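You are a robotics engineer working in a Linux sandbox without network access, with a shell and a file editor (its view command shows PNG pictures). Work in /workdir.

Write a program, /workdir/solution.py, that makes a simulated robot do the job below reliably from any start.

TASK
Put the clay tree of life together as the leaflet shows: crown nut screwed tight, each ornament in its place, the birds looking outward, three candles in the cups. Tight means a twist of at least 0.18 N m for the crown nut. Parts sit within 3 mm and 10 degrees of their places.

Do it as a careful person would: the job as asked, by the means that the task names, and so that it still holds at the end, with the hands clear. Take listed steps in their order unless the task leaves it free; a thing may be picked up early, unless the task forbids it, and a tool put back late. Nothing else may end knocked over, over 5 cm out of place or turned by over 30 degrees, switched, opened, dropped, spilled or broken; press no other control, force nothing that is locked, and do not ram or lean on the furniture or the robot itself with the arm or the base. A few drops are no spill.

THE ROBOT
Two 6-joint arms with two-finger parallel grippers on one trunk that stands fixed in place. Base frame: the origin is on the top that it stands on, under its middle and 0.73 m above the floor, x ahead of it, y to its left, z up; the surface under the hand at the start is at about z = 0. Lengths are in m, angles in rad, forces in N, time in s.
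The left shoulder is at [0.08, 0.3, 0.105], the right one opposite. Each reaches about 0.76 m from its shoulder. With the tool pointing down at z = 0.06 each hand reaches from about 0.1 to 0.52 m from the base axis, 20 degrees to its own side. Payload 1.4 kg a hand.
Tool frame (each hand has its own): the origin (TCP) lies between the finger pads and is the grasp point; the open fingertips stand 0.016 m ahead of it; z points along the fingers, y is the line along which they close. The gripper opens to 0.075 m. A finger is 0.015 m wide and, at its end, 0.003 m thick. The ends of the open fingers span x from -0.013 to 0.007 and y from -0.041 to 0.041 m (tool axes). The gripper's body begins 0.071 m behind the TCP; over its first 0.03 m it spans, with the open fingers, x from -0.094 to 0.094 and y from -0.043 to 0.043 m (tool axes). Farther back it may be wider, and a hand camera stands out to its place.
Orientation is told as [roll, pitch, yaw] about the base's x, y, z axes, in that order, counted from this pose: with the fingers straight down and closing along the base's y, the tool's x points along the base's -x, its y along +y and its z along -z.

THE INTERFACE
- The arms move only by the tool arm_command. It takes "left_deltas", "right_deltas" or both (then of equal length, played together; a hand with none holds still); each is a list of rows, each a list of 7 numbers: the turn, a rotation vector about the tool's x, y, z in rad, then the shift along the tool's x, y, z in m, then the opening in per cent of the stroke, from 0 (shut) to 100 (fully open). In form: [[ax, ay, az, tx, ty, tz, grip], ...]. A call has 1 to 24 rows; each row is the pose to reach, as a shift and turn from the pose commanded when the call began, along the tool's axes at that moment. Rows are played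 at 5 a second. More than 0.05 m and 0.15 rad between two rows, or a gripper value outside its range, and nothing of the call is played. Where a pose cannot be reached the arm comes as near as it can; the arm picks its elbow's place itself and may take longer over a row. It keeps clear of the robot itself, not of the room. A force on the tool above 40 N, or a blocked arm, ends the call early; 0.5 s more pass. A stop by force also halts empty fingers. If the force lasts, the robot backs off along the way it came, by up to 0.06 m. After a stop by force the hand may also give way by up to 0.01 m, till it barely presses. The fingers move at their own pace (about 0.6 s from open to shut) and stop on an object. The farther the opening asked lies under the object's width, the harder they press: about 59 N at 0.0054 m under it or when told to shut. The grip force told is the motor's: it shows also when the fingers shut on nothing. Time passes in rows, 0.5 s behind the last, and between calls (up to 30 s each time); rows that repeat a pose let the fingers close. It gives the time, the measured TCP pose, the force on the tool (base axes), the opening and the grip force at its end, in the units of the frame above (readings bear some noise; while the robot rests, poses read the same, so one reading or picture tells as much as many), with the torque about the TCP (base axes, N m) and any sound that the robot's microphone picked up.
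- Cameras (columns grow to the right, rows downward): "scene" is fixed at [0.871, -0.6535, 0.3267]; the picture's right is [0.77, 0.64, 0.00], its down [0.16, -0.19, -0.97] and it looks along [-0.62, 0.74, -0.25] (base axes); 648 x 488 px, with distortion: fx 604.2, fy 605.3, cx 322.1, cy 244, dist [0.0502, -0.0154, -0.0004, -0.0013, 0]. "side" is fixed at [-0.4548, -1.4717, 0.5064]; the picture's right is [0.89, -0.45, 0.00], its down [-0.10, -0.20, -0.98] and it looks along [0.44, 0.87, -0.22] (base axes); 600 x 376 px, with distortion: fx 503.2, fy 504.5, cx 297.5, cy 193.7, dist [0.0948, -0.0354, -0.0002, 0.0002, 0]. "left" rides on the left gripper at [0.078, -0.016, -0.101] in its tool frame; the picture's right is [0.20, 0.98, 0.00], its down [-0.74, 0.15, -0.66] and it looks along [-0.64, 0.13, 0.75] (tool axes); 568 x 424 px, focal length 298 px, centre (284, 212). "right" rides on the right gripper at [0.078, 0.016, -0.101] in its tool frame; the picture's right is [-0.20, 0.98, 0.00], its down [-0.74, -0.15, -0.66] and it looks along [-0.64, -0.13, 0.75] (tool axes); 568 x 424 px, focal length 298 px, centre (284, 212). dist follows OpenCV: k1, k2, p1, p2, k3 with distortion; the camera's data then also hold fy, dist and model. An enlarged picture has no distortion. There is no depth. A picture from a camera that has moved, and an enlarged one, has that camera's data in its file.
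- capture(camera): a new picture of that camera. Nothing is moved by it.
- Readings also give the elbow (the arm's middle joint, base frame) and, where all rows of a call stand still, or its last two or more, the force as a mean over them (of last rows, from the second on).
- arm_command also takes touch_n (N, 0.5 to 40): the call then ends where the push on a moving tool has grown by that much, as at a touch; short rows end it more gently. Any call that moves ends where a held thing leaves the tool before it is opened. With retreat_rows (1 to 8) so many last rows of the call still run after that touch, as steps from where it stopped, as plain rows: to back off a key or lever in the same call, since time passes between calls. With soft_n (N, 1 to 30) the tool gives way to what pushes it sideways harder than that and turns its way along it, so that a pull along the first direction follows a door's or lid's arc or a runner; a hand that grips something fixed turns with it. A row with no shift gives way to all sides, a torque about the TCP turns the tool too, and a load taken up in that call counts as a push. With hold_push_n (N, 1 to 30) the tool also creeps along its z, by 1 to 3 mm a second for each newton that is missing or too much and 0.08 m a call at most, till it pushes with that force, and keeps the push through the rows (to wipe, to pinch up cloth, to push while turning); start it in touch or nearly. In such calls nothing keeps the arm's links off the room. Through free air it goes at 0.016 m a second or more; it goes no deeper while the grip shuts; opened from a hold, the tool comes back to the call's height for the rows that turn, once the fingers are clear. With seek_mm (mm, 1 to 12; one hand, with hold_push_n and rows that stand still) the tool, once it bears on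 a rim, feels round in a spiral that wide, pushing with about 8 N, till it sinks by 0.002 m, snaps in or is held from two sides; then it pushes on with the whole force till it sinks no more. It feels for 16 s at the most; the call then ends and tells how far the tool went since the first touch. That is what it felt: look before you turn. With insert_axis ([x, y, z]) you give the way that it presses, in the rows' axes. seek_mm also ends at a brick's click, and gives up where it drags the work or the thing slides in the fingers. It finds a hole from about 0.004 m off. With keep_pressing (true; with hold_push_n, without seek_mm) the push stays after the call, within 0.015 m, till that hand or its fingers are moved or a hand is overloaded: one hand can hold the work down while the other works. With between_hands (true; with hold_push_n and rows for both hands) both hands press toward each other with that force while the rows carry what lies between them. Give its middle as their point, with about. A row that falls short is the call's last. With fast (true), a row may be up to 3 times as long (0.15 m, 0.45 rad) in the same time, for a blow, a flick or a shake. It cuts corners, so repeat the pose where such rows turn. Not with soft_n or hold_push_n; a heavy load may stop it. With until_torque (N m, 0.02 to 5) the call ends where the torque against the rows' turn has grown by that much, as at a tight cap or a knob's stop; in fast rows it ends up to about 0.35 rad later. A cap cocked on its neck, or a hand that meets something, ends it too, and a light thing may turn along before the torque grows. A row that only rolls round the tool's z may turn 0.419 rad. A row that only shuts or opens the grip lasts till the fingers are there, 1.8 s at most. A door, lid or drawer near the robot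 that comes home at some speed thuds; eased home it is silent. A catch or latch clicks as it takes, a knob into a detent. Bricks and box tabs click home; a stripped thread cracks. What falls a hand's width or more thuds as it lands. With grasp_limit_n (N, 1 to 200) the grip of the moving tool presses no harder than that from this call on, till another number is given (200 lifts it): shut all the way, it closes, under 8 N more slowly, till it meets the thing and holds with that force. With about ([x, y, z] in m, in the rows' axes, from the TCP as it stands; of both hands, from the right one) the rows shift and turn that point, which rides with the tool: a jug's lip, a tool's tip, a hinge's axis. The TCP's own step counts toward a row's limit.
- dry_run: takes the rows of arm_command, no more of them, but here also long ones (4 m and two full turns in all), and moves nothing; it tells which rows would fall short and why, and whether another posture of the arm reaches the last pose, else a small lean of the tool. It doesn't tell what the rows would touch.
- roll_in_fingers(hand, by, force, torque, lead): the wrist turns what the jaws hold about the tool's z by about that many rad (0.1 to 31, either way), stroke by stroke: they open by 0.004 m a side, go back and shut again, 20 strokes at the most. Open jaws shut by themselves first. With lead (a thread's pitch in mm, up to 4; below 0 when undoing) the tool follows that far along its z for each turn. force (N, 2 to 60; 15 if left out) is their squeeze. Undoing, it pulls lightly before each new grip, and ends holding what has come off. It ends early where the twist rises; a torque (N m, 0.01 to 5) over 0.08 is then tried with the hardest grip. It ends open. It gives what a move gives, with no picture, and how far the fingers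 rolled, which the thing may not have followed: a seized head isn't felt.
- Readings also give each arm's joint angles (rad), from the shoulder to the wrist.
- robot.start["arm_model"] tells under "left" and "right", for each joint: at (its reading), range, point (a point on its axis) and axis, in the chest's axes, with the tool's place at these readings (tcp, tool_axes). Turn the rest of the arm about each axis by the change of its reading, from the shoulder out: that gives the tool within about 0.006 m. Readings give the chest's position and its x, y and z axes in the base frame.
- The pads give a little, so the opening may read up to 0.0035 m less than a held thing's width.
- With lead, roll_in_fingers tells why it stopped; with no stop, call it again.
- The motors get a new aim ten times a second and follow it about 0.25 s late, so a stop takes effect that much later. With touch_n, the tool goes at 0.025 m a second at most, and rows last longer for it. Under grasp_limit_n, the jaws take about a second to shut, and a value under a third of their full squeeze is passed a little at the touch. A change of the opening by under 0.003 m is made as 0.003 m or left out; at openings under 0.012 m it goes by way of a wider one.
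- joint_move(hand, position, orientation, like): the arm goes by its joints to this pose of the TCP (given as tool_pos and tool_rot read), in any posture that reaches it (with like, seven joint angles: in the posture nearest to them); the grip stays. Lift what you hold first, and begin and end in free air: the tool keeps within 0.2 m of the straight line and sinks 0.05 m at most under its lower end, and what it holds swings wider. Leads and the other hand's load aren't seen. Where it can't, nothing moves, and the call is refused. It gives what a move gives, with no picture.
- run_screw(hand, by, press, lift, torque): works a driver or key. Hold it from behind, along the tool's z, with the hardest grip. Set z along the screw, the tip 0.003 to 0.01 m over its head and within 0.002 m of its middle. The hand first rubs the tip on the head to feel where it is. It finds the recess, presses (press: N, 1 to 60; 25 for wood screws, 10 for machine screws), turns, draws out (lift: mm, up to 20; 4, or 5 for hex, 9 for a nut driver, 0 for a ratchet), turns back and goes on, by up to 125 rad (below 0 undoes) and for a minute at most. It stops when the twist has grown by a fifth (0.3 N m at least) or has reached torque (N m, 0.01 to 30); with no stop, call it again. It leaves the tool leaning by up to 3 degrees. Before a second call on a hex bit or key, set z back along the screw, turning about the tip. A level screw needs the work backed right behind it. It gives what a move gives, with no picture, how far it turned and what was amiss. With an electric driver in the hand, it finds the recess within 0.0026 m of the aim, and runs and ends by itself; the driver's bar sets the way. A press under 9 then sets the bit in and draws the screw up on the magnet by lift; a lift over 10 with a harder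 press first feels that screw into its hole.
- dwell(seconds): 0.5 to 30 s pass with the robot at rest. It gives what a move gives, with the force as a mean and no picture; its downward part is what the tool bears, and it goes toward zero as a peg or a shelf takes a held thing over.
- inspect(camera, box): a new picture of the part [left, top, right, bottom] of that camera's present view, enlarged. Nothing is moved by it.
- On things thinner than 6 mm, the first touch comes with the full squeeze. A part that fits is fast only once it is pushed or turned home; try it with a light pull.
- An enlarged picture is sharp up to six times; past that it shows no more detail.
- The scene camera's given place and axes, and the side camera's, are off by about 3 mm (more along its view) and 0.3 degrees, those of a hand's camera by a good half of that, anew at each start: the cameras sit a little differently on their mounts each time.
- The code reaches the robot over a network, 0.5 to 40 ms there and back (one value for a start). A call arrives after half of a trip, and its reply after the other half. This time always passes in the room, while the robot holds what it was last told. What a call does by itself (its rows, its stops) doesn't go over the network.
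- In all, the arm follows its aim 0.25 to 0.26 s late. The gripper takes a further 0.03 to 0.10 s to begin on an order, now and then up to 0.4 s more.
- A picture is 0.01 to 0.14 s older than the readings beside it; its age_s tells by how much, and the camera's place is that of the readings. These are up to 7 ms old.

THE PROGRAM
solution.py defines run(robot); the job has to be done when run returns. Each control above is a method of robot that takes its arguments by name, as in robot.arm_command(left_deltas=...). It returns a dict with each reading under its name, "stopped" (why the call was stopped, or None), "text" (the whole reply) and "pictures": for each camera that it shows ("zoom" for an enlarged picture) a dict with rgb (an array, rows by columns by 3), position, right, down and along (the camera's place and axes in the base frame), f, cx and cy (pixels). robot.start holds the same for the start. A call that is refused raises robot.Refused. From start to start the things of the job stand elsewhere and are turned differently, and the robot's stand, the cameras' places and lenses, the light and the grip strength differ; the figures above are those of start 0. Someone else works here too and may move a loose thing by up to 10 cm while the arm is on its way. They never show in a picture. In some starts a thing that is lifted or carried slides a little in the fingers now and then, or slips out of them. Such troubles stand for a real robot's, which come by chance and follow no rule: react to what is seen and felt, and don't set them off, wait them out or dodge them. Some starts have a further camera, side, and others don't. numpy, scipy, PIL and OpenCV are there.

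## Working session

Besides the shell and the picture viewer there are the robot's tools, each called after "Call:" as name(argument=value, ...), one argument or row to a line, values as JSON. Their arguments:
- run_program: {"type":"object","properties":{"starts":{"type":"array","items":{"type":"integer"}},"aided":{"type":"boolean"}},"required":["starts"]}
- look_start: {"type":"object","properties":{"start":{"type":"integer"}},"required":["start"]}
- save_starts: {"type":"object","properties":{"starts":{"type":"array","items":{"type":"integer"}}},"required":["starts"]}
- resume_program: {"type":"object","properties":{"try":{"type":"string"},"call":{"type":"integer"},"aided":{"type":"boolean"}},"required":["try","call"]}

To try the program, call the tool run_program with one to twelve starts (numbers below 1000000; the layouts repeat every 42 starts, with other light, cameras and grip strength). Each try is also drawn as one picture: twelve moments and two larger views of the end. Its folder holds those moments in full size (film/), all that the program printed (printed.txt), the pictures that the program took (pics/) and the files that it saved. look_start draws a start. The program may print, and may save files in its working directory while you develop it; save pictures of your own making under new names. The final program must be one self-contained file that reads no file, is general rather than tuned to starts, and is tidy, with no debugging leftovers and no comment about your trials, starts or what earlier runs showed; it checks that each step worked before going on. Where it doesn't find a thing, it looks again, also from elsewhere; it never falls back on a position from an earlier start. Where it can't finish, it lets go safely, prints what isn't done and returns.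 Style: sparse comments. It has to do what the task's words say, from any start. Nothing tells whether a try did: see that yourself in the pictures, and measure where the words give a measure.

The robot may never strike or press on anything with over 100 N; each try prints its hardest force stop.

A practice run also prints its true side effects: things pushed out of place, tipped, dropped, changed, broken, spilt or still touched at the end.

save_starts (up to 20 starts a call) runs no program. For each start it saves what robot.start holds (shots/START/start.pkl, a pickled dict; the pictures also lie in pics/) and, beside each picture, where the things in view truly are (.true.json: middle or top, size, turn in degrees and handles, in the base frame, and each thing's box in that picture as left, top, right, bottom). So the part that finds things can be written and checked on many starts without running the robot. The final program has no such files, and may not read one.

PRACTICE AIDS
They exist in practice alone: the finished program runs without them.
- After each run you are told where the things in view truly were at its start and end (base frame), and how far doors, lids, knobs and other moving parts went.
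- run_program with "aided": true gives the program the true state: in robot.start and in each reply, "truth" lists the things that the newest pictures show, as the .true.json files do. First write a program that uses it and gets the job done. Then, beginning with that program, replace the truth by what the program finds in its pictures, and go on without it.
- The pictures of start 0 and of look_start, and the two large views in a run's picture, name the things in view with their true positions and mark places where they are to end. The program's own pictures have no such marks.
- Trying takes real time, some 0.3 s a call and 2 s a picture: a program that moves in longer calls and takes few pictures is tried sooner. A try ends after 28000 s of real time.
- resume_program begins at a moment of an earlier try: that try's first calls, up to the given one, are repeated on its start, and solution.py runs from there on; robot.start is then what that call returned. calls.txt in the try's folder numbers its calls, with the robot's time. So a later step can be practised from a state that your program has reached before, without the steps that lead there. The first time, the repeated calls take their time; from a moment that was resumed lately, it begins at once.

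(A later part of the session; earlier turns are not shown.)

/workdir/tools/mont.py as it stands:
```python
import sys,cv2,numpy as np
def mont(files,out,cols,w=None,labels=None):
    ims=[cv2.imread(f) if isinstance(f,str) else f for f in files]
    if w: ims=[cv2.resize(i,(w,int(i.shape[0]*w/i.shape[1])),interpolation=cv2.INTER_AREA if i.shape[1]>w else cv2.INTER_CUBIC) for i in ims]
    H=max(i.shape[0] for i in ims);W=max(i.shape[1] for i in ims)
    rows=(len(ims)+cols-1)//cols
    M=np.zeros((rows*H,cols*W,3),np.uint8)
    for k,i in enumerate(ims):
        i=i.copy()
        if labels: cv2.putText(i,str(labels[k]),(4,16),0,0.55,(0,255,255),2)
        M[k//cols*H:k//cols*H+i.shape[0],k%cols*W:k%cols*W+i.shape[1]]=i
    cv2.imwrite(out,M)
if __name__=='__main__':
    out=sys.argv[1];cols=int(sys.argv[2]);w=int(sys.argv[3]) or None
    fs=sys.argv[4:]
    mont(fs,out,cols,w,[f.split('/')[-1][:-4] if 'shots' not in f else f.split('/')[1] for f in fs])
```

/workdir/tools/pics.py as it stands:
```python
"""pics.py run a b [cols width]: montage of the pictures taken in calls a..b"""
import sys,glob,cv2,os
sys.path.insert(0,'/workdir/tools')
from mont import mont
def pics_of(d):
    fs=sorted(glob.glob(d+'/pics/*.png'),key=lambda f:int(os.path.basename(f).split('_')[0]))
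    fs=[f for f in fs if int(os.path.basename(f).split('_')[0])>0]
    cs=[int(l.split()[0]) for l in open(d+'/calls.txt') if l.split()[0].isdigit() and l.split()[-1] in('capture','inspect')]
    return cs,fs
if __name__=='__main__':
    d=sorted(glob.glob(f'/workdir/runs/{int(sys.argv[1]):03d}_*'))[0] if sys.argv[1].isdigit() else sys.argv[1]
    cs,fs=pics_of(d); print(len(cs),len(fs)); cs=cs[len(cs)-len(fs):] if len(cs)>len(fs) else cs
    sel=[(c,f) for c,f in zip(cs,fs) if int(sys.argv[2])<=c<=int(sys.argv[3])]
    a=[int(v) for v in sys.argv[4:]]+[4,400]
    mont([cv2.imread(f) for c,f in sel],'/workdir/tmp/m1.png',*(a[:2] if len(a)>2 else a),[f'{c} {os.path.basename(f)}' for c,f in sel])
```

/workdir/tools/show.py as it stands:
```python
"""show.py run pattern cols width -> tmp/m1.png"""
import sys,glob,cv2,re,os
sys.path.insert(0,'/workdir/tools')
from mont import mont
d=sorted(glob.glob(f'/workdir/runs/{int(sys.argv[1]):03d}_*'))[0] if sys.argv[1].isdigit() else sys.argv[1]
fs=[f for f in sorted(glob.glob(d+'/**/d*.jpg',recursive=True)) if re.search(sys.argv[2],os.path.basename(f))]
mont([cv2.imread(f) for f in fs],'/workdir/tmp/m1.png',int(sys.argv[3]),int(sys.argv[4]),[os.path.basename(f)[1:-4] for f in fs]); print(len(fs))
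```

View /workdir/runs/028_start76/film.png

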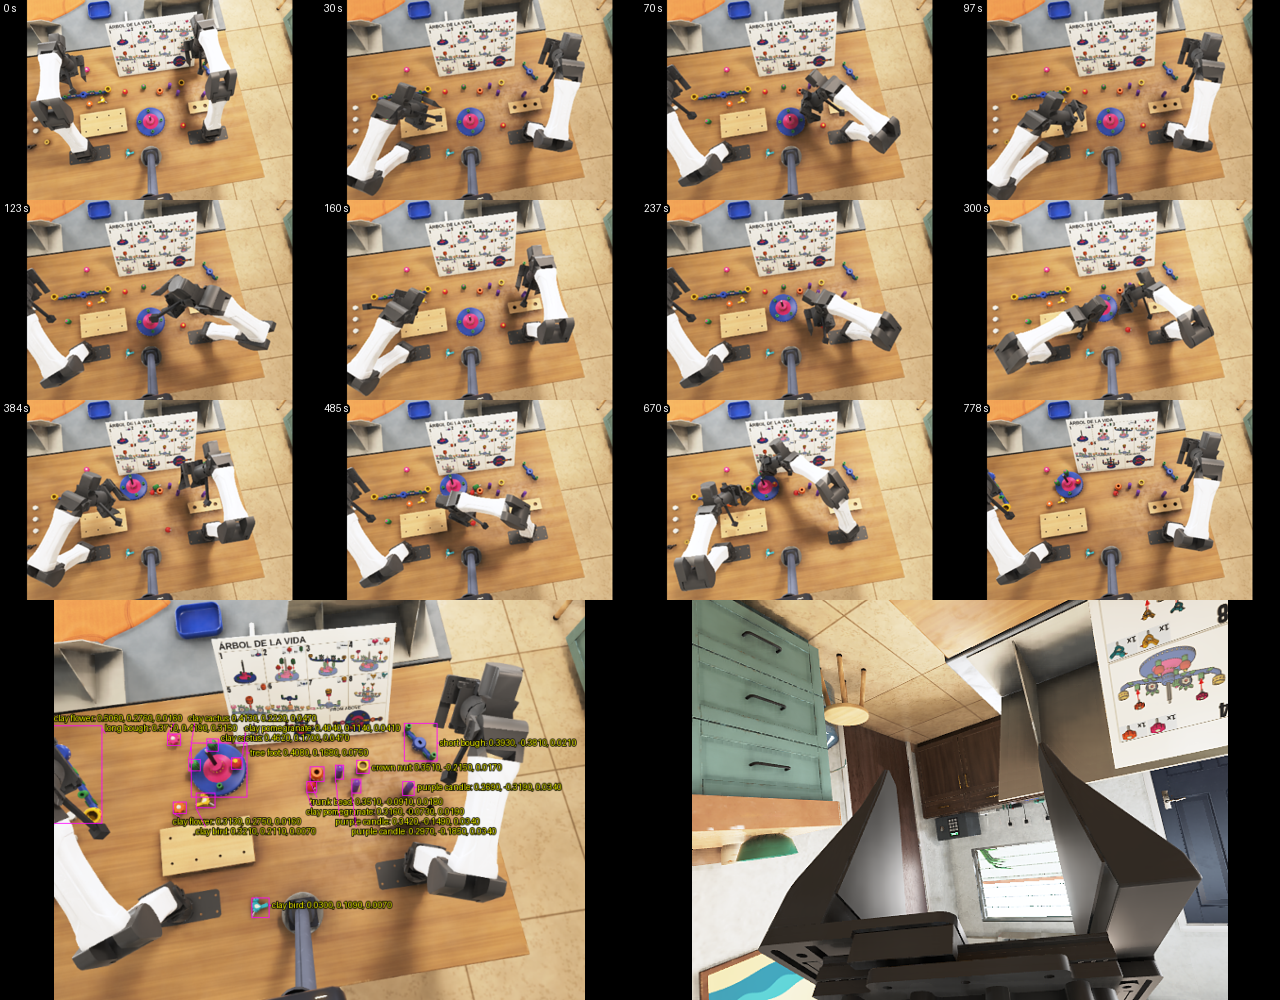

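```bash
cd /workdir; grep -n "^[A-Z]\|carry\|!!\|searched\|stand\|board\|calib" runs/028_start76/log.txt | cut -c1-230
```

```text
1:BEGIN foot [call 2 t 0 real 3]
14:      calib right 1 worst 0.1 [172.3 -26.    0. ]
16:      calib right 2 worst 0.5 [173.  -23.5   0. ]
18:      calib right 3 worst 1.4 [172.4 -23.3   0. ]
20:      calib right 4 worst 1.4 [172.1 -23.1   0. ]
22:      calib right 5 worst 1.5 [171.8 -22.9   0. ]
24:      calib right 6 worst 2.2 [171.8 -23.2   0. ]
26:      calib left 1 worst 0.1 [171.8 -23.2   0. ]
28:      calib left 2 worst 0.7 [171.8 -23.2   0. ]
30:      calib left 3 worst 1.0 [171.8 -23.2   0. ]
32:      calib left 4 worst 1.3 [171.8 -23.2   0. ]
34:      calib left 5 worst 1.8 [171.8 -23.2   0. ]
36:      calib left 6 worst 1.8 [171.8 -23.2   0. ]
38:      calib right 7 worst 2.2 [171.8 -23.2   0. ]
39:   board [150. 211. 260.] 0.41 [ 444. -103.    0.] -1.6
40:   board [ 60. 115.  20.] 0.6 [206. 214.   0.] -1.4
41:   board [30. 85. 20.] 0.48 [ 205. -317.    0.] -0.9
99:   searched: missing [] unsure [] [call 136 t 180 real 197]
100:   board [150. 211. 260.] 0.5 [ 444. -102.    0.] -1.4
101:   board [ 60. 115.  20.] 0.9 [205. 214.   0.] -0.5
102:   board [30. 85. 20.] 0.8 [ 204. -319.    0.] -0.7
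103:STAND_FOOT foot [call 136 t 180 real 200]
104:  stand [171.8 -23.2   0. ] -46 -> [252.   0.  -0.] -90
105:FILL foot [call 136 t 180 real 200]
106:  carry foot [171.8 -23.2  74.5] tilt 0 left cost 0.61 w 5.6 in part 20 on table 20 -> foot [252.   0.  -0.] [call 136 t 180 real 200]
117:STAND_FOOT foot [call 152 t 199 real 223]
120:      calib left 7 worst 1.7 [249.4   3.2   0. ]
122:      calib left 8 worst 1.9 [249.6   3.4   0. ]
124:      calib left 9 worst 2.7 [250.2   3.6   0. ]
126:      calib right 8 worst 2.1 [250.2   3.6   0. ]
128:      calib right 9 worst 2.2 [250.2   3.6   0. ]
130:      calib right 10 worst 2.4 [250.2   3.6   0. ]
132:      calib left 10 worst 2.7 [250.2   3.6   0. ]
133:FILL front left pomegranate [call 172 t 252 real 271]
134:  carry pomegranate [ 121.2 -183.6   22. ] tilt 0 right cost 1.14 w 28.0 in part 10 on table 10 -> front left pomegranate [209.3  39.7  21.6] [call 172 t 252 real 271]
135:   !! SOUND 174 heard: thud
137:  !! TROUBLE Trouble the pomegranate is not where it was ['carry', 'take', '__enter__', 'hand_at', 'locate'] [call 175 t 260 real 277]
138:RECOVER front left pomegranate [call 175 t 260 real 277]
146:   searched: missing [] unsure [] [call 190 t 280 real 297]
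147:FILL front left pomegranate [call 190 t 280 real 297]
148:  carry pomegranate [350.8  83.6  22. ] tilt 0 left cost 1.33 w 28.0 in part 30 on table 30 -> front left pomegranate [209.3  39.7  21.6] [call 190 t 280 real 297]
176:FILL front right pomegranate [call 221 t 310 real 334]
177:  carry pomegranate [ 112.6 -106.1   21.5] tilt 147 left cost 7.47 w 30.0 in part 104 on table 45 -> free spot [ 178.2 -139.6   15.6] [call 221 t 310 real 349]
180:   !! STOP 229 stopped in row 4 (left hand): the force on the tool changed by as much as was asked; the commanded pose now lies on the row's line, as far along as the tool got
181:  !! TROUBLE Trouble the arm was stopped ['carry', 'take', '__enter__', 'hand_at', 'follow_up'] [call 229 t 335 real 364]
182:RECOVER front right pomegranate [call 231 t 337 real 366]
187:FILL front right pomegranate [call 240 t 350 real 380]
188:  carry cactus [359.1 -16.2  27.1] tilt 0 left cost 8.89 w 24.5 in part 30 on table 30 -> free spot [ 245.  -172.1   15. ] [call 240 t 350 real 385]
190:  !! TROUBLE Trouble the cactus is not where it was ['carry', 'take', '__enter__', 'hand_at', 'locate'] [call 243 t 364 real 393]
191:RECOVER front right pomegranate [call 243 t 364 real 393]
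200:   searched: missing [] unsure [] [call 269 t 397 real 425]
201:FILL front right pomegranate [call 269 t 397 real 425]
202:  carry pomegranate [ 111.9 -104.5   19.4] tilt 151 right cost 7.83 w 30.0 in part 122 on table 30 -> free spot [181.8 -72.8   4.9] [call 269 t 397 real 439]
205:   !! STOP 276 stopped in row 4 (right hand): the force on the tool changed by as much as was asked; the commanded pose now lies on the row's line, as far along as the tool got
206:  !! TROUBLE Trouble the arm was stopped ['carry', 'take', '__enter__', 'hand_at', 'follow_up'] [call 276 t 422 real 457]
207:RECOVER front right pomegranate [call 278 t 425 real 458]
211:FILL front right pomegranate [call 285 t 436 real 469]
212:  carry pomegranate [ 112.6 -105.6   16.5] tilt 152 right cost 10.41 w 28.0 in part 120 on table 32 -> free spot [151.3 -57.9  15.6] [call 285 t 436 real 479]
228:   searched: missing [] unsure [] [call 312 t 480 real 519]
229:FILL front right pomegranate [call 312 t 480 real 519]
230:  carry pomegranate [157.9 -37.7  13.1] tilt 68 right cost 2.22 w 28.0 in part 60 on table 8 -> front right pomegranate [378.4 -16.2  21.6] [call 312 t 480 real 519]
273:FILL back left cactus [call 356 t 519 real 568]
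274:  carry cactus [237.7 384.1  27.1] tilt 0 left cost 1.11 w 24.5 in part 0 on table 0 -> back left cactus [372.7  89.4  21.6] [call 356 t 519 real 569]
306:FILL back right cactus [call 389 t 557 real 616]
307:  carry cactus [352.5 -84.2  12.8] tilt 91 left cost 6.96 w 42.0 in part 83 on table 18 -> free spot [ 173.4 -208.3   13.3] [call 389 t 557 real 624]
311:   !! STOP 402 stopped in row 1 (left hand): the force on the tool passed its limit at 40 N (the readings are from after the stop); the commanded pose is now the measured one
312:  !! TROUBLE Trouble the fingers did not close as they should ['fill', 'carry', 'take', 'pinch', 'pinch'] [call 402 t 587 real 654]
314:RECOVER back right cactus [call 404 t 590 real 657]
319:FILL back right cactus [call 414 t 605 real 672]
320:  carry cactus [357.2 -85.8   6.4] tilt 96 left cost 6.98 w 40.0 in part 95 on table 15 -> free spot [122.5  -5.6  13.3] [call 414 t 605 real 678]
333:   searched: missing [] unsure [] [call 438 t 641 real 714]
334:FILL back right cactus [call 438 t 641 real 714]
335:  carry cactus [149.4 -10.7  12.8] tilt 91 right cost 3.13 w 24.5 in part 60 on table 31 -> back right cactus [433.   82.   21.6] [call 438 t 641 real 714]
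363:FILL long bough [call 471 t 681 real 764]
364:  carry long bough [370.3 303.   31.4] tilt 0 left cost 2.26 w 7.0 in part 20 on table 20 -> long bough [378.5  80.8  50.5] [call 471 t 681 real 765]
371:  !! TROUBLE Trouble the long bough does not show in the fingers ['fill', 'carry', 'take', 'look_at_load', 'fit_load'] [call 483 t 698 real 779]
372:RECOVER long bough [call 483 t 698 real 779]
379:  !! TROUBLE Trouble the long bough does not show in the fingers ['lay_aside', 'set_down', 'look_at_load', 'fit_load'] [call 493 t 719 real 810]
380:   !! STOP 496 stopped in row 2 (left hand): the force on the tool passed its limit at 41 N (the readings are from after the stop); the commanded pose is now the measured one
381:  !! TROUBLE Trouble the arm was stopped ['lay_aside', 'set_down', 'bear', 'follow_up'] [call 497 t 724 real 816]
382:RECOVER long bough [call 497 t 724 real 816]
398:ABORT the foot is not to be found
399:  !! TROUBLE Trouble the foot is not to be found ['run', 'work', 'recover', 'find_foot'] [call 526 t 761 real 880]
403:ABORT the long bough does not show in the fingers
404:  !! TROUBLE Trouble the long bough does not show in the fingers ['lay_aside', 'set_down', 'look_at_load', 'fit_load'] [call 528 t 766 real 889]
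405:   !! STOP 530 stopped in row 3 (left hand): the force on the tool passed its limit at 40 N (the readings are from after the stop); the commanded pose is now the measured one
406:ABORT the arm was stopped
407:  !! TROUBLE Trouble the arm was stopped ['lay_aside', 'set_down', 'bear', 'follow_up'] [call 531 t 771 real 896]
```

```bash
cd /workdir && sed -n '133,272p' runs/028_start76/log.txt | cut -c1-190; ls runs/028_start76/film
```

```text
FILL front left pomegranate [call 172 t 252 real 271]
  carry pomegranate [ 121.2 -183.6   22. ] tilt 0 right cost 1.14 w 28.0 in part 10 on table 10 -> front left pomegranate [209.3  39.7  21.6] [call 172 t 252 real 271]
   !! SOUND 174 heard: thud
       locate pomegranate 1 0.0 deg [0. 0. 0.] mm [0. 0. 0.] d84 c175
  !! TROUBLE Trouble the pomegranate is not where it was ['carry', 'take', '__enter__', 'hand_at', 'locate'] [call 175 t 260 real 277]
RECOVER front left pomegranate [call 175 t 260 real 277]
    find_foot [call 179 t 266 real 282]
      disc 0.96 [248.   0.   0.]
      disc 0.93 [248.   0.   0.]
       spot_foot foot 1 0.73 deg [ 0.  0. -0.] mm [ 0. -0. -0.] d85 c184
    search [call 184 t 272 real 290]
      86 rec1 pomegranate 0.88 [ 112.4 -103.9   21.5] tilt 147 low 0.0
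      87 rec2 pomegranate 0.85 [ 112.6 -106.1   18.6] tilt 147 low -2.9
   searched: missing [] unsure [] [call 190 t 280 real 297]
FILL front left pomegranate [call 190 t 280 real 297]
  carry pomegranate [350.8  83.6  22. ] tilt 0 left cost 1.33 w 28.0 in part 30 on table 30 -> front left pomegranate [209.3  39.7  21.6] [call 190 t 280 real 297]
       locate pomegranate 1 0.9 deg [ 0.1  0.5 -0. ] mm [-0.3  2.   0.5] d88 c192
       locate pomegranate 2 0.84 deg [-0.   0.2  0. ] mm [-0.5 -0.2 -0.7] d89 c194
       locate pomegranate 2 0.68 deg [ 0.1 -0.  -0. ] mm [-0.3  0.1  0.4] d90 c197
    pinch 28.0 -> 27.0 25.7
    bear 25.0 off [ 1.2  0.9 -1.3] tilt 0.3 F [-0.6, 0.4, -1.0] w 27.0
       fit_load pomegranate 1 0.5 deg [-1.  -0.1  0. ] mm [-0.7  0.3  1.2] d91 c202
    insert [call 202 t 292 real 311]
    post 2 [ -56.1 -244.9   58. ] own [-90.4  73.6  90.9] [call 204 t 299 real 319]
       follow_host foot 2 0.71 deg [-0.1 -0.1  0.1] mm [-0.2  1.5  0.1]  c206
       anchored foot 1 0.78 deg [-0.1 -0.   0.1] mm [0.2 1.6 0. ]  c206
       anchored foot 1 0.66 deg [-0.3 -0.2  0.2] mm [-1.   0.3  0.8]  c206
       fit_load pomegranate 2 0.61 deg [ 0.7 -0.4  0. ] mm [-1.2 -0.3 -0.9] d92 c206
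    bear 18.8 off [-1.3  0.6  0.6] tilt 0.5 F [1.0, -0.4, 0.1] w 27.0
       anchored foot 1 0.77 deg [-0.2  0.1 -0.1] mm [-0.9  0.6  0.4]  c209
       anchored foot 1 0.46 deg [-0.2  0.1  0. ] mm [-0.4  0.9 -0.2]  c209
       fit_load pomegranate 2 0.56 deg [0.2 0.6 0. ] mm [ 0.7  1.1 -0.3] d94 c209
    bear 17.3 off [ 1.1 -2.3  2.3] tilt 0.5 F [-0.4, 1.5, 0.5] w 27.0
    descend [call 213 t 304 real 327]
    bear 10.3 off [-0.3  0.6  1. ] tilt 0.2 F [0.8, -0.3, 0.5] w 27.0
       anchored foot 1 0.76 deg [-0.1 -0.  -0.1] mm [-0.4  0.9 -0.1]  c216
       anchored foot 1 0.48 deg [-0.2  0.  -0.1] mm [-0.6  0.4  0.1]  c216
       fit_load pomegranate 2 0.54 deg [0.3 0.4 0. ] mm [-0.3 -0.3  0. ] d96 c216
    bear -1.0 off [-0.3  0.7  1.6] tilt 0.5 F [-0.8, 1.0, 4.8] w 27.0
       follow_host foot 2 0.7 deg [-0.1 -0.1  0. ] mm [-0.4  1.2  0.2]  c221
       anchored foot 1 0.75 deg [0.  0.  0.1] mm [-0.   1.6  0.3]  c221
       anchored foot 1 0.66 deg [-0.3 -0.2  0. ] mm [-0.7  0.4  0.6]  c221
       sits pomegranate 2 0.65 deg [-1.   0.1  0. ] mm [-0.4 -0.1  0.3] d98 c221
FILL front right pomegranate [call 221 t 310 real 334]
  carry pomegranate [ 112.6 -106.1   21.5] tilt 147 left cost 7.47 w 30.0 in part 104 on table 45 -> free spot [ 178.2 -139.6   15.6] [call 221 t 310 real 349]
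       locate pomegranate 1 0.67 deg [-3.1  0.2 -0.8] mm [-1.   2.9 -2.4] d100 c224
       locate pomegranate 2 0.53 deg [-2.   0.1 -0.5] mm [ 0.3 -1.3  0.3] d101 c227
   !! STOP 229 stopped in row 4 (left hand): the force on the tool changed by as much as was asked; the commanded pose now lies on the row's line, as far along as the tool got
  !! TROUBLE Trouble the arm was stopped ['carry', 'take', '__enter__', 'hand_at', 'follow_up'] [call 229 t 335 real 364]
RECOVER front right pomegranate [call 231 t 337 real 366]
    find_foot [call 235 t 344 real 373]
      disc 0.73 [376.  32.   0.]
      disc 0.87 [368.  40.   0.]
       spot_foot foot 1 0.71 deg [-0. -0. -0.] mm [-0.1  0.1  0.1] d102 c240
FILL front right pomegranate [call 240 t 350 real 380]
  carry cactus [359.1 -16.2  27.1] tilt 0 left cost 8.89 w 24.5 in part 30 on table 30 -> free spot [ 245.  -172.1   15. ] [call 240 t 350 real 385]
       locate cactus 1 0.04 deg [-0.1  0.1 -0. ] mm [9.3 1.9 0.2] d103 c243
  !! TROUBLE Trouble the cactus is not where it was ['carry', 'take', '__enter__', 'hand_at', 'locate'] [call 243 t 364 real 393]
RECOVER front right pomegranate [call 243 t 364 real 393]
    find_foot [call 248 t 374 real 399]
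      disc 0.95 [376.  32.   0.]
       spot_foot foot 1 0.69 deg [-0. -0. -0.] mm [ 0.  0. -0.] d104 c251
    search [call 251 t 378 real 403]
      105 rec1 cactus 0.23 [347.9 -72.8  12.8] tilt 89 low 0.2
      106 rec1 cactus 0.82 [353.2 -86.6  12.3] tilt 91 low -0.5
      107 rec2 cactus 0.63 [351.6 -83.6  15.4] tilt 89 low 2.9
      108 rec2 cactus 0.82 [352.5 -84.2  11.9] tilt 91 low -1.0
   searched: missing [] unsure [] [call 269 t 397 real 425]
FILL front right pomegranate [call 269 t 397 real 425]
  carry pomegranate [ 111.9 -104.5   19.4] tilt 151 right cost 7.83 w 30.0 in part 122 on table 30 -> free spot [181.8 -72.8   4.9] [call 269 t 397 real 439]
       locate pomegranate 1 0.65 deg [0.1 1.3 0.6] mm [ 1.1 -1.6 -1.4] d109 c272
       locate pomegranate 2 0.69 deg [0.7 1.1 0.7] mm [-0.4  0.5 -1.5] d110 c274
   !! STOP 276 stopped in row 4 (right hand): the force on the tool changed by as much as was asked; the commanded pose now lies on the row's line, as far along as the tool got
  !! TROUBLE Trouble the arm was stopped ['carry', 'take', '__enter__', 'hand_at', 'follow_up'] [call 276 t 422 real 457]
RECOVER front right pomegranate [call 278 t 425 real 458]
    find_foot [call 282 t 432 real 463]
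      disc 0.91 [368.  40.   0.]
       spot_foot foot 1 0.71 deg [-0. -0. -0.] mm [-0.  -0.  -0.1] d111 c285
FILL front right pomegranate [call 285 t 436 real 469]
  carry pomegranate [ 112.6 -105.6   16.5] tilt 152 right cost 10.41 w 28.0 in part 120 on table 32 -> free spot [151.3 -57.9  15.6] [call 285 t 436 real 479]
       locate pomegranate 1 0.66 deg [-0.4  0.1 -0.1] mm [-0.4 -0.5  0.5] d112 c288
       locate pomegranate 2 0.7 deg [ 0.4 -0.1  0. ] mm [ 0.1  0.9 -0.4] d113 c290
       locate pomegranate 2 0.65 deg [-0.1 -0.4 -0.2] mm [ 0.4 -0.   0.6] d114 c292
    pinch 28.0 -> 26.6 22.5
    bear 25.0 off [ 1.6  2.3 -2.4] tilt 0.7 F [0.0, 1.1, -1.5] w 26.6
       fit_load pomegranate 1 0.53 deg [ 0.2 -0.2 -0. ] mm [-0.2  0.2  0.3] d115 c295
    set_down [call 295 t 461 real 497]
       fit_load pomegranate 1 0.42 deg [ 0.5 -0.8 -0.3] mm [ 0.7 -0.2 -0.2] d116 c297
    bear 7.0 off [-0.4 -1.  -0.8] tilt 0.1 F [-0.3, -0.7, -0.2] w 26.6
    search [call 303 t 472 real 509]
      117 rec1 pomegranate 0.80 [158.2 -38.1  13.2] tilt 69 low -0.0
      118 rec1 pomegranate 0.33 [318.5 -54.3  21.3] tilt 144 low 0.1
      119 rec1 pomegranate 0.13 [289.6 -48.3  22.1] tilt 8 low 0.1
      120 rec1 pomegranate 0.74 [326.4 -60.8  12.8] tilt 64 low 0.0
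      121 rec2 pomegranate 0.80 [157.9 -37.7  13.6] tilt 69 low 0.4
   searched: missing [] unsure [] [call 312 t 480 real 519]
FILL front right pomegranate [call 312 t 480 real 519]
  carry pomegranate [157.9 -37.7  13.1] tilt 68 right cost 2.22 w 28.0 in part 60 on table 8 -> front right pomegranate [378.4 -16.2  21.6] [call 312 t 480 real 519]
       locate pomegranate 1 0.79 deg [ 1.  -0.8  0.1] mm [-1.  -1.2  2.9] d122 c314
       locate pomegranate 2 0.74 deg [ 1.2 -0.9 -0.1] mm [-0.5 -0.3 -0.1] d123 c317
       locate pomegranate 2 0.62 deg [ 0.4 -0.6  0.5] mm [ 1.5  1.1 -2.7] d124 c320
    pinch 28.0 -> 26.9 25.0
    bear 25.0 off [ 1.2 -1.  -0.7] tilt 0.2 F [1.0, -0.8, -1.8] w 26.9
       fit_load pomegranate 1 0.42 deg [ 0.4 -1.   1.2] mm [-0.8 -0.1  0.5] d125 c324
    insert [call 324 t 492 real 530]
    post 2 [-128.8  249.7   45.3] own [-122.4  -62.3   26.8] [call 326 t 500 real 539]
       follow_host foot 2 0.64 deg [-0.2 -0.1  0.1] mm [-0.8 -3.2 -1. ]  c328
       anchored foot 1 0.67 deg [-0.1 -0.2 -0.6] mm [ 0.4 -1.3 -0.8]  c328
       anchored foot 1 0.69 deg [ 0.1  0.3 -0.5] mm [-2.9  1.1  0. ]  c328
       fit_load pomegranate 2 0.62 deg [-1.1  3.4 -0. ] mm [-0.   0.9  0.3] d126 c328
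    bear 18.8 off [-0.5 -0.5 -0.5] tilt 0.3 F [-0.1, 0.0, 1.3] w 26.9
       anchored foot 1 0.61 deg [-0.2 -0.2 -0.3] mm [ 0.1 -0.4 -1.2]  c331
       anchored foot 1 0.56 deg [-0.1  0.2 -0.5] mm [-2.8  0.8 -0.3]  c331
       fit_load pomegranate 2 0.59 deg [-0.1  0.3 -0. ] mm [ 1.2 -0.5  0.6] d128 c331
    bear 17.3 off [ 0.1  0.7 -0.2] tilt 0.2 F [0.1, -0.4, -0.7] w 26.9
    descend [call 334 t 506 real 547]
    bear 10.3 off [0.7 0.2 3.1] tilt 0.5 F [-1.1, -0.2, 2.1] w 26.9
       anchored foot 1 0.56 deg [-0.2 -0.1 -0.3] mm [ 0.1 -0.3 -1.1]  c337
       anchored foot 1 0.54 deg [-0.1  0.  -0.6] mm [-2.9  1.3 -0.1]  c337
       fit_load pomegranate 2 0.6 deg [0.6 0.2 0. ] mm [ 0.4 -0.4 -0.1] d130 c337
    bear 7.0 off [1.  1.3 2.6] tilt 0.8 F [1.2, -0.2, -0.6] w 26.9
    bear 18.8 off [0.4 1.8 1. ] tilt 0.4 F [0.0, -0.5, -0.2] w 26.9
       anchored foot 1 0.6 deg [-0.2 -0.1 -0.1] mm [-1.4  1.4 -0.8]  c341
       anchored foot 1 0.56 deg [-0.1  0.1 -0.5] mm [-2.8  1.1 -0.1]  c341
       fit_load pomegranate 2 0.59 deg [-0.1 -0.6 -0. ] mm [ 1.2 -2.  -0.2] d132 c341
    bear 18.8 off [ 0.4 -0.5 -0.1] tilt 0.4 F [0.9, 1.0, -0.6] w 26.9
       anchored foot 1 0.62 deg [-0.1 -0.1 -0.1] mm [-1.1  0.7 -0.4]  c344
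       anchored foot 1 0.55 deg [-0.   0.1 -0.5] mm [-2.7  1.1 -0.2]  c344
       fit_load pomegranate 2 0.59 deg [-0.   0.1 -0. ] mm [-0.1  0.4 -0.1] d134 c344
    bear 17.3 off [-0.1 -0.9 -1.5] tilt 0.0 F [-1.1, -0.3, 0.9] w 26.9
    descend [call 348 t 514 real 561]
    bear 10.3 off [-0.6  0.4  0.7] tilt 0.3 F [-0.1, -0.3, 1.8] w 26.9
       anchored foot 1 0.54 deg [-0.1 -0.  -0.1] mm [-1.1  0.8 -0.7]  c351
       anchored foot 1 0.55 deg [-0.1  0.  -0.6] mm [-2.7  1.3 -0.1]  c351
       fit_load pomegranate 2 0.54 deg [0.4 0.4 0. ] mm [ 0.2 -0.5  0.5] d136 c351
    bear -1.0 off [-0.9  0.4  3.1] tilt 0.4 F [1.3, 0.0, 1.2] w 26.9
       follow_host foot 2 0.63 deg [-0.1  0.  -0.2] mm [-1.5  1.1 -0.4]  c356
       anchored foot 1 0.58 deg [-0.1 -0.  -0.3] mm [-1.5 -0.2 -0.7]  c356
       anchored foot 1 0.69 deg [-0.   0.2 -0.4] mm [-2.6  1.4  0.3]  c356
       sits pomegranate 2 0.66 deg [-0.3  1.7 -0. ] mm [-1.  -0.3  0.2] d138 c356
00_0s.png
01_30s.png
02_70s.png
03_97s.png
04_123s.png
05_160s.png
06_237s.png
07_300s.png
08_384s.png
09_485s.png
10_670s.png
11_778s.png
```

```bash
cd /workdir && sed -n '273,410p' runs/028_start76/log.txt | cut -c1-190 | grep -v "anchored"
```

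```text
FILL back left cactus [call 356 t 519 real 568]
  carry cactus [237.7 384.1  27.1] tilt 0 left cost 1.11 w 24.5 in part 0 on table 0 -> back left cactus [372.7  89.4  21.6] [call 356 t 519 real 569]
       locate cactus 1 0.87 deg [-0.4 -0.1  0. ] mm [-0.8  0.5 -2.4] d140 c360
       locate cactus 2 0.77 deg [ 0.3 -0.1  0. ] mm [0.6 0.4 0.8] d141 c363
       locate cactus 2 0.75 deg [ 0.4 -0.   0. ] mm [-0.1 -0.7  1. ] d142 c365
    pinch 24.5 -> 24.0 26.0
    bear 25.0 off [-0.7 -0.4  0.6] tilt 0.3 F [0.8, 0.1, -0.8] w 24.0
       fit_load cactus 1 0.72 deg [-0.2 -0.2 -0. ] mm [-1.  -0.9  0.3] d143 c369
    insert [call 369 t 537 real 584]
    post 2 [-242.6   30.7   58.9] own [-35.9 -71.5 147.4] [call 371 t 546 real 597]
       follow_host foot 2 0.64 deg [-0.2  0.1 -0. ] mm [0.4 2.2 0.5]  c373
       fit_load cactus 2 0.66 deg [ 0.1 -0.2  0. ] mm [ 0.8 -2.7  1.3] d144 c373
    bear 18.8 off [-0.1  0.7  0.5] tilt 0.3 F [0.7, -0.7, 0.1] w 24.0
       fit_load cactus 2 0.6 deg [-0.6  0.   0. ] mm [-0.4 -1.4  1.2] d146 c376
    bear 18.8 off [-1.   0.9 -2. ] tilt 0.3 F [-1.1, 0.7, -1.7] w 24.0
       fit_load cactus 2 0.58 deg [ 0.4 -0.1 -0. ] mm [ 0.4  1.  -0.7] d148 c379
    bear 17.3 off [-0.2  0.2  0.2] tilt 0.2 F [0.8, -1.0, -0.3] w 24.0
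    descend [call 381 t 551 real 607]
    bear 10.3 off [-0.2 -0.7  0.8] tilt 0.1 F [-1.3, 1.4, 0.0] w 24.0
       fit_load cactus 2 0.59 deg [ 0.3 -0.   0. ] mm [1.2 0.8 0.2] d150 c384
    bear -1.0 off [-0.6  0.1  0.8] tilt 0.2 F [1.0, -0.3, 3.6] w 24.0
       follow_host foot 2 0.65 deg [-0.1  0.1 -0.2] mm [0.1 1.7 1.4]  c389
       sits cactus 2 0.57 deg [-0.1 -0.8 -0. ] mm [-0.1 -0.3  0. ] d152 c389
FILL back right cactus [call 389 t 557 real 616]
  carry cactus [352.5 -84.2  12.8] tilt 91 left cost 6.96 w 42.0 in part 83 on table 18 -> free spot [ 173.4 -208.3   13.3] [call 389 t 557 real 624]
       locate cactus 1 0.67 deg [-0.8 -0.2 -0.1] mm [-1.2 -2.1 -1.7] d154 c393
       locate cactus 2 0.58 deg [-1.5 -0.3  1.1] mm [ 4.7  1.  -2.7] d155 c396
       locate cactus 2 0.51 deg [-2.2 -0.6  0.6] mm [ 1.2 -0.6 -2. ] d156 c399
   !! STOP 402 stopped in row 1 (left hand): the force on the tool passed its limit at 40 N (the readings are from after the stop); the commanded pose is now the measured one
  !! TROUBLE Trouble the fingers did not close as they should ['fill', 'carry', 'take', 'pinch', 'pinch'] [call 402 t 587 real 654]
    pinch 42.0 -> 52.2 0.0
RECOVER back right cactus [call 404 t 590 real 657]
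    find_foot [call 409 t 600 real 665]
      disc 0.83 [376.  80.   0.]
      disc 0.81 [384.  80.   0.]
       spot_foot foot 1 0.72 deg [-0.  -0.1 -0. ] mm [-0.1  0.   0.2] d157 c414
FILL back right cactus [call 414 t 605 real 672]
  carry cactus [357.2 -85.8   6.4] tilt 96 left cost 6.98 w 40.0 in part 95 on table 15 -> free spot [122.5  -5.6  13.3] [call 414 t 605 real 678]
       locate cactus 1 0.51 deg [ 3.3  0.7 -1.7] mm [2.3 1.8 4.6] d158 c416
       locate cactus 2 0.53 deg [ 0.3  0.  -0.7] mm [1.  0.2 1.6] d159 c419
       locate cactus 2 0.53 deg [0. 0. 1.] mm [-0.1  0.2 -0.6] d160 c423
    pinch 40.0 -> 34.3 21.1
    bear 25.0 off [ 1.  -1.2  1.2] tilt 0.3 F [-1.7, 2.7, -0.4] w 34.3
       fit_load cactus 1 0.61 deg [0.9 0.3 3. ] mm [-1.8  1.7  2.5] d161 c426
    set_down [call 426 t 624 real 694]
       fit_load cactus 1 0.66 deg [ 0.2  1.5 -1.6] mm [-0.   1.1  0.6] d162 c428
    bear 7.0 off [-0.6  1.8  0.4] tilt 0.5 F [-0.6, 0.7, 1.5] w 34.3
    search [call 432 t 635 real 707]
      163 rec1 cactus 0.90 [149.2 -10.9  12.7] tilt 90 low 0.2
      164 rec2 cactus 0.89 [149.4 -10.7  12.5] tilt 90 low -0.1
   searched: missing [] unsure [] [call 438 t 641 real 714]
FILL back right cactus [call 438 t 641 real 714]
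  carry cactus [149.4 -10.7  12.8] tilt 91 right cost 3.13 w 24.5 in part 60 on table 31 -> back right cactus [433.   82.   21.6] [call 438 t 641 real 714]
       locate cactus 1 0.77 deg [-0.2 -1.8 -0.1] mm [-0.6 -1.  -0.3] d165 c442
       locate cactus 2 0.62 deg [0.  0.2 0.1] mm [-0.3  0.8  0.6] d166 c444
       locate cactus 2 0.6 deg [ 0.1  0.9 -0.2] mm [-0.4 -0.3  0.2] d167 c448
    pinch 24.5 -> 23.5 25.2
    bear 25.0 off [1.6 0.9 0.1] tilt 0.2 F [0.3, 0.1, -0.8] w 23.5
       fit_load cactus 1 0.53 deg [ 0.1  0.9 -0.8] mm [-1.2  0.5 -1. ] d168 c451
    insert [call 451 t 660 real 732]
    post 2 [-236.5  145.    73.3] own [ -15.  -135.    25.1] [call 454 t 670 real 745]
       follow_host foot 2 0.64 deg [0.  0.1 0.2] mm [-0.9  0.4  0.6]  c456
       fit_load cactus 2 0.57 deg [-1.5  0.2  0. ] mm [ 1.8 -0.9  1.2] d170 c456
    bear 18.8 off [0.  0.6 1. ] tilt 0.4 F [1.2, 1.0, 0.4] w 23.5
       fit_load cactus 2 0.48 deg [-0.8 -0.3  0. ] mm [-0.   0.9 -0.5] d173 c459
    bear 17.3 off [1.5 0.7 2. ] tilt 0.2 F [-1.7, -1.1, 0.1] w 23.5
    descend [call 463 t 676 real 755]
    bear 10.3 off [-1.9  1.   1.9] tilt 0.4 F [-0.2, -1.4, 1.9] w 23.5
       fit_load cactus 2 0.39 deg [-0.1 -0.7 -0. ] mm [ 1.1 -0.6  1.1] d176 c466
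    bear -1.0 off [-1.6  0.5  2.8] tilt 0.8 F [1.4, -0.9, -0.1] w 23.5
       follow_host foot 2 0.6 deg [-0.   0.1  0.4] mm [-0.6  0.   0.1]  c471
       sits cactus 2 0.49 deg [ 0.3  0.3 -0. ] mm [-0.3 -0.   0.5] d178 c471
FILL long bough [call 471 t 681 real 764]
  carry long bough [370.3 303.   31.4] tilt 0 left cost 2.26 w 7.0 in part 20 on table 20 -> long bough [378.5  80.8  50.5] [call 471 t 681 real 765]
       locate long bough 1 0.69 deg [0.  0.4 0. ] mm [-1.5 -0.8  1.1] d180 c474
       locate long bough 2 0.62 deg [-0.   0.1  0. ] mm [ 1.  -1.6  0.1] d181 c477
       locate long bough 2 0.71 deg [ 0.1  0.1 -0. ] mm [ 0.3 -0.3 -0.5] d182 c480
    pinch 7.0 -> 6.4 50.7
    bear 25.0 off [ 1.6  0.1 -0.7] tilt 0.0 F [-0.4, 0.2, -3.0] w 6.6
       fit_load long bough 1 0.15 deg [ 1.9 -1.1  0.7] mm [-0.2  2.7 -5.9] d183 c483
  !! TROUBLE Trouble the long bough does not show in the fingers ['fill', 'carry', 'take', 'look_at_load', 'fit_load'] [call 483 t 698 real 779]
RECOVER long bough [call 483 t 698 real 779]
    find_foot [call 487 t 706 real 790]
      disc 0.87 [376.  80.   0.]
       spot_foot foot 1 0.69 deg [ 0.1 -0.1 -0. ] mm [-0.2 -0.2  0.2] d184 c490
    lay_aside [call 490 t 709 real 797]
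    set_down [call 490 t 709 real 798]
       fit_load long bough 1 0.12 deg [4.  2.5 1.1] mm [-0.5  2.1 -6.7] d185 c493
  !! TROUBLE Trouble the long bough does not show in the fingers ['lay_aside', 'set_down', 'look_at_load', 'fit_load'] [call 493 t 719 real 810]
   !! STOP 496 stopped in row 2 (left hand): the force on the tool passed its limit at 41 N (the readings are from after the stop); the commanded pose is now the measured one
  !! TROUBLE Trouble the arm was stopped ['lay_aside', 'set_down', 'bear', 'follow_up'] [call 497 t 724 real 816]
RECOVER long bough [call 497 t 724 real 816]
    find_foot [call 501 t 731 real 826]
      disc 0.82 [408. 168.   0.]
      disc 0.18 [ 488. -256.    0.]
      disc 0.17 [ 472. -256.    0.]
      disc 0.19 [ 496. -216.    0.]
      disc 0.02 [ 240. -328.    0.]
      disc 0.1 [ 408. -416.    0.]
      disc 0.1 [ 408. -416.    0.]
      disc 0.83 [408. 160.   0.]
      disc 0.65 [400. 160.   0.]
      disc 0.18 [ 472. -256.    0.]
      disc 0.17 [ 504. -224.    0.]
      disc 0.17 [ 504. -224.    0.]
      disc 0.14 [ 344. -352.    0.]
      disc 0.15 [ 368. -336.    0.]
ABORT the foot is not to be found
  !! TROUBLE Trouble the foot is not to be found ['run', 'work', 'recover', 'find_foot'] [call 526 t 761 real 880]
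    lay_aside [call 526 t 761 real 880]
    set_down [call 526 t 761 real 880]
       fit_load long bough 1 0.11 deg [5.3 2.9 1. ] mm [-0.4  0.3 -5.6] d186 c528
ABORT the long bough does not show in the fingers
  !! TROUBLE Trouble the long bough does not show in the fingers ['lay_aside', 'set_down', 'look_at_load', 'fit_load'] [call 528 t 766 real 889]
   !! STOP 530 stopped in row 3 (left hand): the force on the tool passed its limit at 40 N (the readings are from after the stop); the commanded pose is now the measured one
ABORT the arm was stopped
  !! TROUBLE Trouble the arm was stopped ['lay_aside', 'set_down', 'bear', 'follow_up'] [call 531 t 771 real 896]
```

```bash
cd /workdir && sed -i "s#d=sorted(glob.glob(f'/workdir/runs/{int(sys.argv\[1\]):03d}_\*'))\[0\] if sys.argv\[1\].isdigit() else sys.argv\[1\]#d=sorted(glob.glob(f'/workdir/runs/{int(sys.argv[1]):03d}_*'))[0] if sys.argv[1].isdigit() else sys.argv[1]#" tools/show.py; python tools/show.py runs/028_start76 'd0(100|101|109|110|154|155|156|160|161|182|183|185)' 4 400
```

```text
12
```

View /workdir/tmp/m1.png

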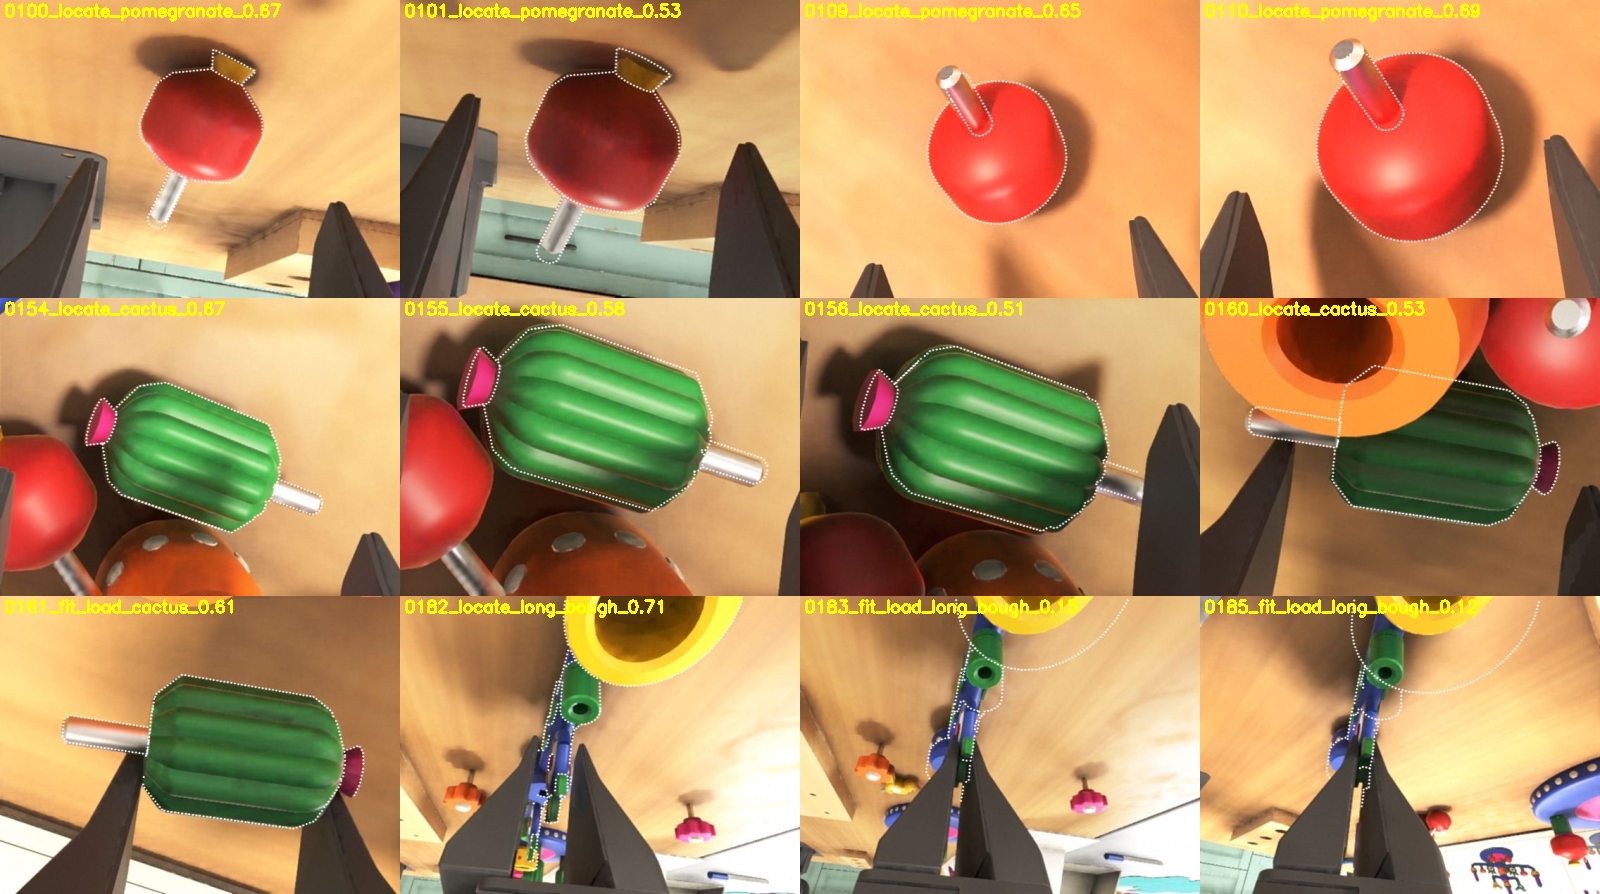

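```bash
cd /workdir && cat tools/runs.py; sed -n 1,63p tools/dev.py; ls runs/028_start76/state*; ls runs/028_start76/pics | tail -30 | head -20
```

```text
# exec after tools/dev.py: replay helpers
import json,pickle,glob,os
from pics import pics_of
class _Stub:
    class Refused(Exception): pass
    def __init__(s,start=0): s.start=pickle.load(open(f'/workdir/shots/{start}/start.pkl','rb')); s.n=0
    def capture(s,camera): return s.start
def rundir(n): return sorted(glob.glob(f'/workdir/runs/{int(n):03d}_*'))[0] if str(n).isdigit() else n
def job_of(statefile):
    st=pickle.load(open(statefile,'rb')); job=Job(_Stub())
    job.things=[Thing(job.kinds[n],T) for n,T,h in st['things']]; job.fixtures=[Thing(job.kinds[n],T) for n,T in st['fixtures']]
    job.unseen.kind.fence=st['fence']; at=lambda k: None if k is None else job.things[k]
    for t,s in zip(job.things,st['things']): t.host=at(s[2])
    for p,(k,seat) in zip(job.steps,st['parts']):
        p.part=at(k)
        if p.name in('foot','crown nut'): p.seat=seat
    job.foot=job.things[0]; job.__dict__.update(st['flags']); job.rng.bit_generator.state=st['rng']
    for a,d,k in zip(job.arms,st['arms'],st['loads']):
        a.__dict__.update(d); a.assume(a.flaws); a.load=at(k); a.reading=inverse(a.hand,a.aim)[0]; a.opening=a.grip
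    return job
def view_of(job,run,call,hand=None,opening=None):
    cs,fs=pics_of(rundir(run)); cs=cs[len(cs)-len(fs):]; f=fs[cs.index(call)]
    pic=json.load(open(f[:-3]+'json')); pic['rgb']=cv2.imread(f)[:,:,::-1]; v=View(pic)
    if hand is None: hand=min((0,1),key=lambda k:norm(v.pose[:3,3]-BASE[HANDS[k]]))
    a=job.arms[hand]; a.reading=inverse(a.hand,v.pose@inv(a.told_lens))[0]; v.pose=a.camera(a.reading)
    if opening is not None: a.opening=opening
    v.hands=[o for shape,T in a.fingers() for o in outlines(v,shape,T)]
    return v
import sys,glob,pickle,os
sys.path.insert(0,'/workdir/tools')
from mont import mont
import grid
def source(upto='z'): return ''.join(open(f).read() for f in sorted(glob.glob('/workdir/src/?_*.py')) if os.path.basename(f)[0]<=upto)
for _f in sorted(glob.glob('/workdir/src/?_*.py')): exec(compile(open(_f).read(),_f,'exec'))
np.set_printoptions(precision=2,suppress=True,linewidth=170)
def draw(view,items,others=(),up=1,im=None,col=(255,255,255),gain=1):
    if im is None:
        im=(255*(view.rgb[:,:,::-1]/255)**(1/gain)).astype(np.uint8).copy()
        if up!=1: im=cv2.resize(im,None,fx=up,fy=up,interpolation=cv2.INTER_CUBIC)
    for k,(s,T) in enumerate(items):
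        h=[o for j,(s2,P) in enumerate(list(items)+list(others)) if j!=k for o in outlines(view,s2,P)]
        X,n,a,b=contour(view,s,T,h,4/up)
        for p in view.pixels(X)*up: cv2.circle(im,(int(p[0]*16-8),int(p[1]*16-8)),14,col,-1,cv2.LINE_AA,4)
    return im
def aspic(view): return dict(rgb=view.rgb.astype(np.uint8),position=view.pose[:3,3],right=view.pose[:3,0],down=view.pose[:3,1],along=view.pose[:3,2],f=view.f,cx=view.centre[0],cy=view.centre[1])
def rd(r,h):
    T=pose(Rotation.from_euler('xyz',r[h+'_tool_rot']).as_matrix()@DOWN,r[h+'_tool_pos'])
    return T,inverse(h,T)[0]
def sdist(view,piece,T,q):
    uv=view.pixels(apply(inv(view.pose)@T,piece.points)); P=uv[cv2.convexHull(uv.astype(np.float32),returnPoints=False)[:,0]]
    e=np.roll(P,-1,0)-P; k=np.linalg.norm(e,axis=1)>1e-3; n=unit(e[k,::-1]*[1,-1])
    return (q@n.T-(n*P[k]).sum(1)).max(1)
def owned(view,shape,T,others,reach,step=4):
    X,n,a,b=contour(view,shape,T,others,step); uv=view.pixels(X)
    if len(X)<8: return None
    at,cl=find_borders(view,uv,n,a,b,reach)
    own=outlines(view,shape,T); Tc=inv(view.pose)@T
    idx=np.array([k for k,p in enumerate(shape) if Outline(view,p,Tc).shown])
    who=idx[first_hit(view,own,uv-0.3*n)]
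    k=cl>0.35
    return (uv+at[:,None]*n)[k],who[k],cl[k]
def bundle(build,P,obs,fixed=(),rounds=(8,5,4,3,3),sig=2.0,belief=None,others=None,colours=None):
    """obs: list of [view,T,T_prior]; P dict of params"""
    names=[k for k in P if k not in fixed]; P=dict(P); P0=dict(P)
    belief=information(0.1,0.03) if belief is None else belief
    for reach in rounds:
        S=build(P); Sd=[build({**P,k:P[k]+0.05}) for k in names]
        H=np.eye(len(names))/sig**2; g=np.array([P[k]-P0[k] for k in names])/sig**2; back=[]; allr=[]
        for i,o in enumerate(obs):
            v,T,Tp=o; m=owned(v,build(P,colours[i]) if colours and colours[i] else S,T,others[i] if others else [],reach)
            if m is None: back.append(None); continue
            q,who,cl=m
            def res(S2,T2,base=None):
                r=np.zeros(len(q)) if base is None else base.copy()
                for k in np.unique(who):
                    if base is not None and S2[k].points.shape==S[k].points.shape and np.allclose(S2[k].points,S[k].points,atol=1e-9): continue
                    r[who==k]=sdist(v,S2[k],T2,q[who==k])
                return r
            r=res(S,T); allr.append(r)
            A=np.array([(res(s,T,r)-r)/0.05 for s in Sd]).T
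            B=np.array([(res(S,nudged(T,e*1e-4))-r)/1e-4 for e in np.eye(6)]).T
            w=cl**2/(1+(r/max(1.2,reach/3))**2)**2/1.5**2
            BB=np.linalg.inv(B.T@(B*w[:,None])+belief); AB=A.T@(B*w[:,None]); gb=B.T@(w*r)+belief@gap(Tp,T)
            H+=A.T@(A*w[:,None])-AB@BB@AB.T; g+=A.T@(w*r)-AB@BB@gb; back.append((BB,AB,gb))
        d=-np.linalg.solve(H,g)
        for k,x in zip(names,d): P[k]+=x
        for o,b in zip(obs,back):
            if b: o[1]=nudged(o[1],-b[0]@(b[2]+b[1].T@d))
    sd=np.sqrt(np.diag(np.linalg.inv(H)))
    print('mad px',np.median(np.abs(np.concatenate(allr))).round(2),' '.join(f'{k}={P[k]:.2f}({s:.2f})' for k,s in zip(names,sd)))
    return P
runs/028_start76/state_0002_begin_foot.pkl
runs/028_start76/state_0136_fill_foot.pkl
runs/028_start76/state_0136_stand_foot_foot.pkl
runs/028_start76/state_0152_stand_foot_foot.pkl
runs/028_start76/state_0172_fill_front_left_pomegranate.pkl
runs/028_start76/state_0175_recover_front_left_pomegranate.pkl
runs/028_start76/state_0190_fill_front_left_pomegranate.pkl
runs/028_start76/state_0221_fill_front_right_pomegranate.pkl
runs/028_start76/state_0231_recover_front_right_pomegranate.pkl
runs/028_start76/state_0240_fill_front_right_pomegranate.pkl
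runs/028_start76/state_0243_recover_front_right_pomegranate.pkl
runs/028_start76/state_0269_fill_front_right_pomegranate.pkl
runs/028_start76/state_0278_recover_front_right_pomegranate.pkl
runs/028_start76/state_0285_fill_front_right_pomegranate.pkl
runs/028_start76/state_0312_fill_front_right_pomegranate.pkl
runs/028_start76/state_0356_fill_back_left_cactus.pkl
runs/028_start76/state_0389_fill_back_right_cactus.pkl
runs/028_start76/state_0404_recover_back_right_cactus.pkl
runs/028_start76/state_0414_fill_back_right_cactus.pkl
runs/028_start76/state_0438_fill_back_right_cactus.pkl
runs/028_start76/state_0471_fill_long_bough.pkl
runs/028_start76/state_0483_recover_long_bough.pkl
runs/028_start76/state_0497_recover_long_bough.pkl
runs/028_start76/state_0533_end.pkl
550_right.json
550_right.png
552_right.json
552_right.png
554_right.json
554_right.png
556_right.json
556_right.png
559_right.json
559_right.png
561_right.json
561_right.png
562_right.json
562_right.png
564_right.json
564_right.png
566_right.json
566_right.png
568_right.json
568_right.png
```

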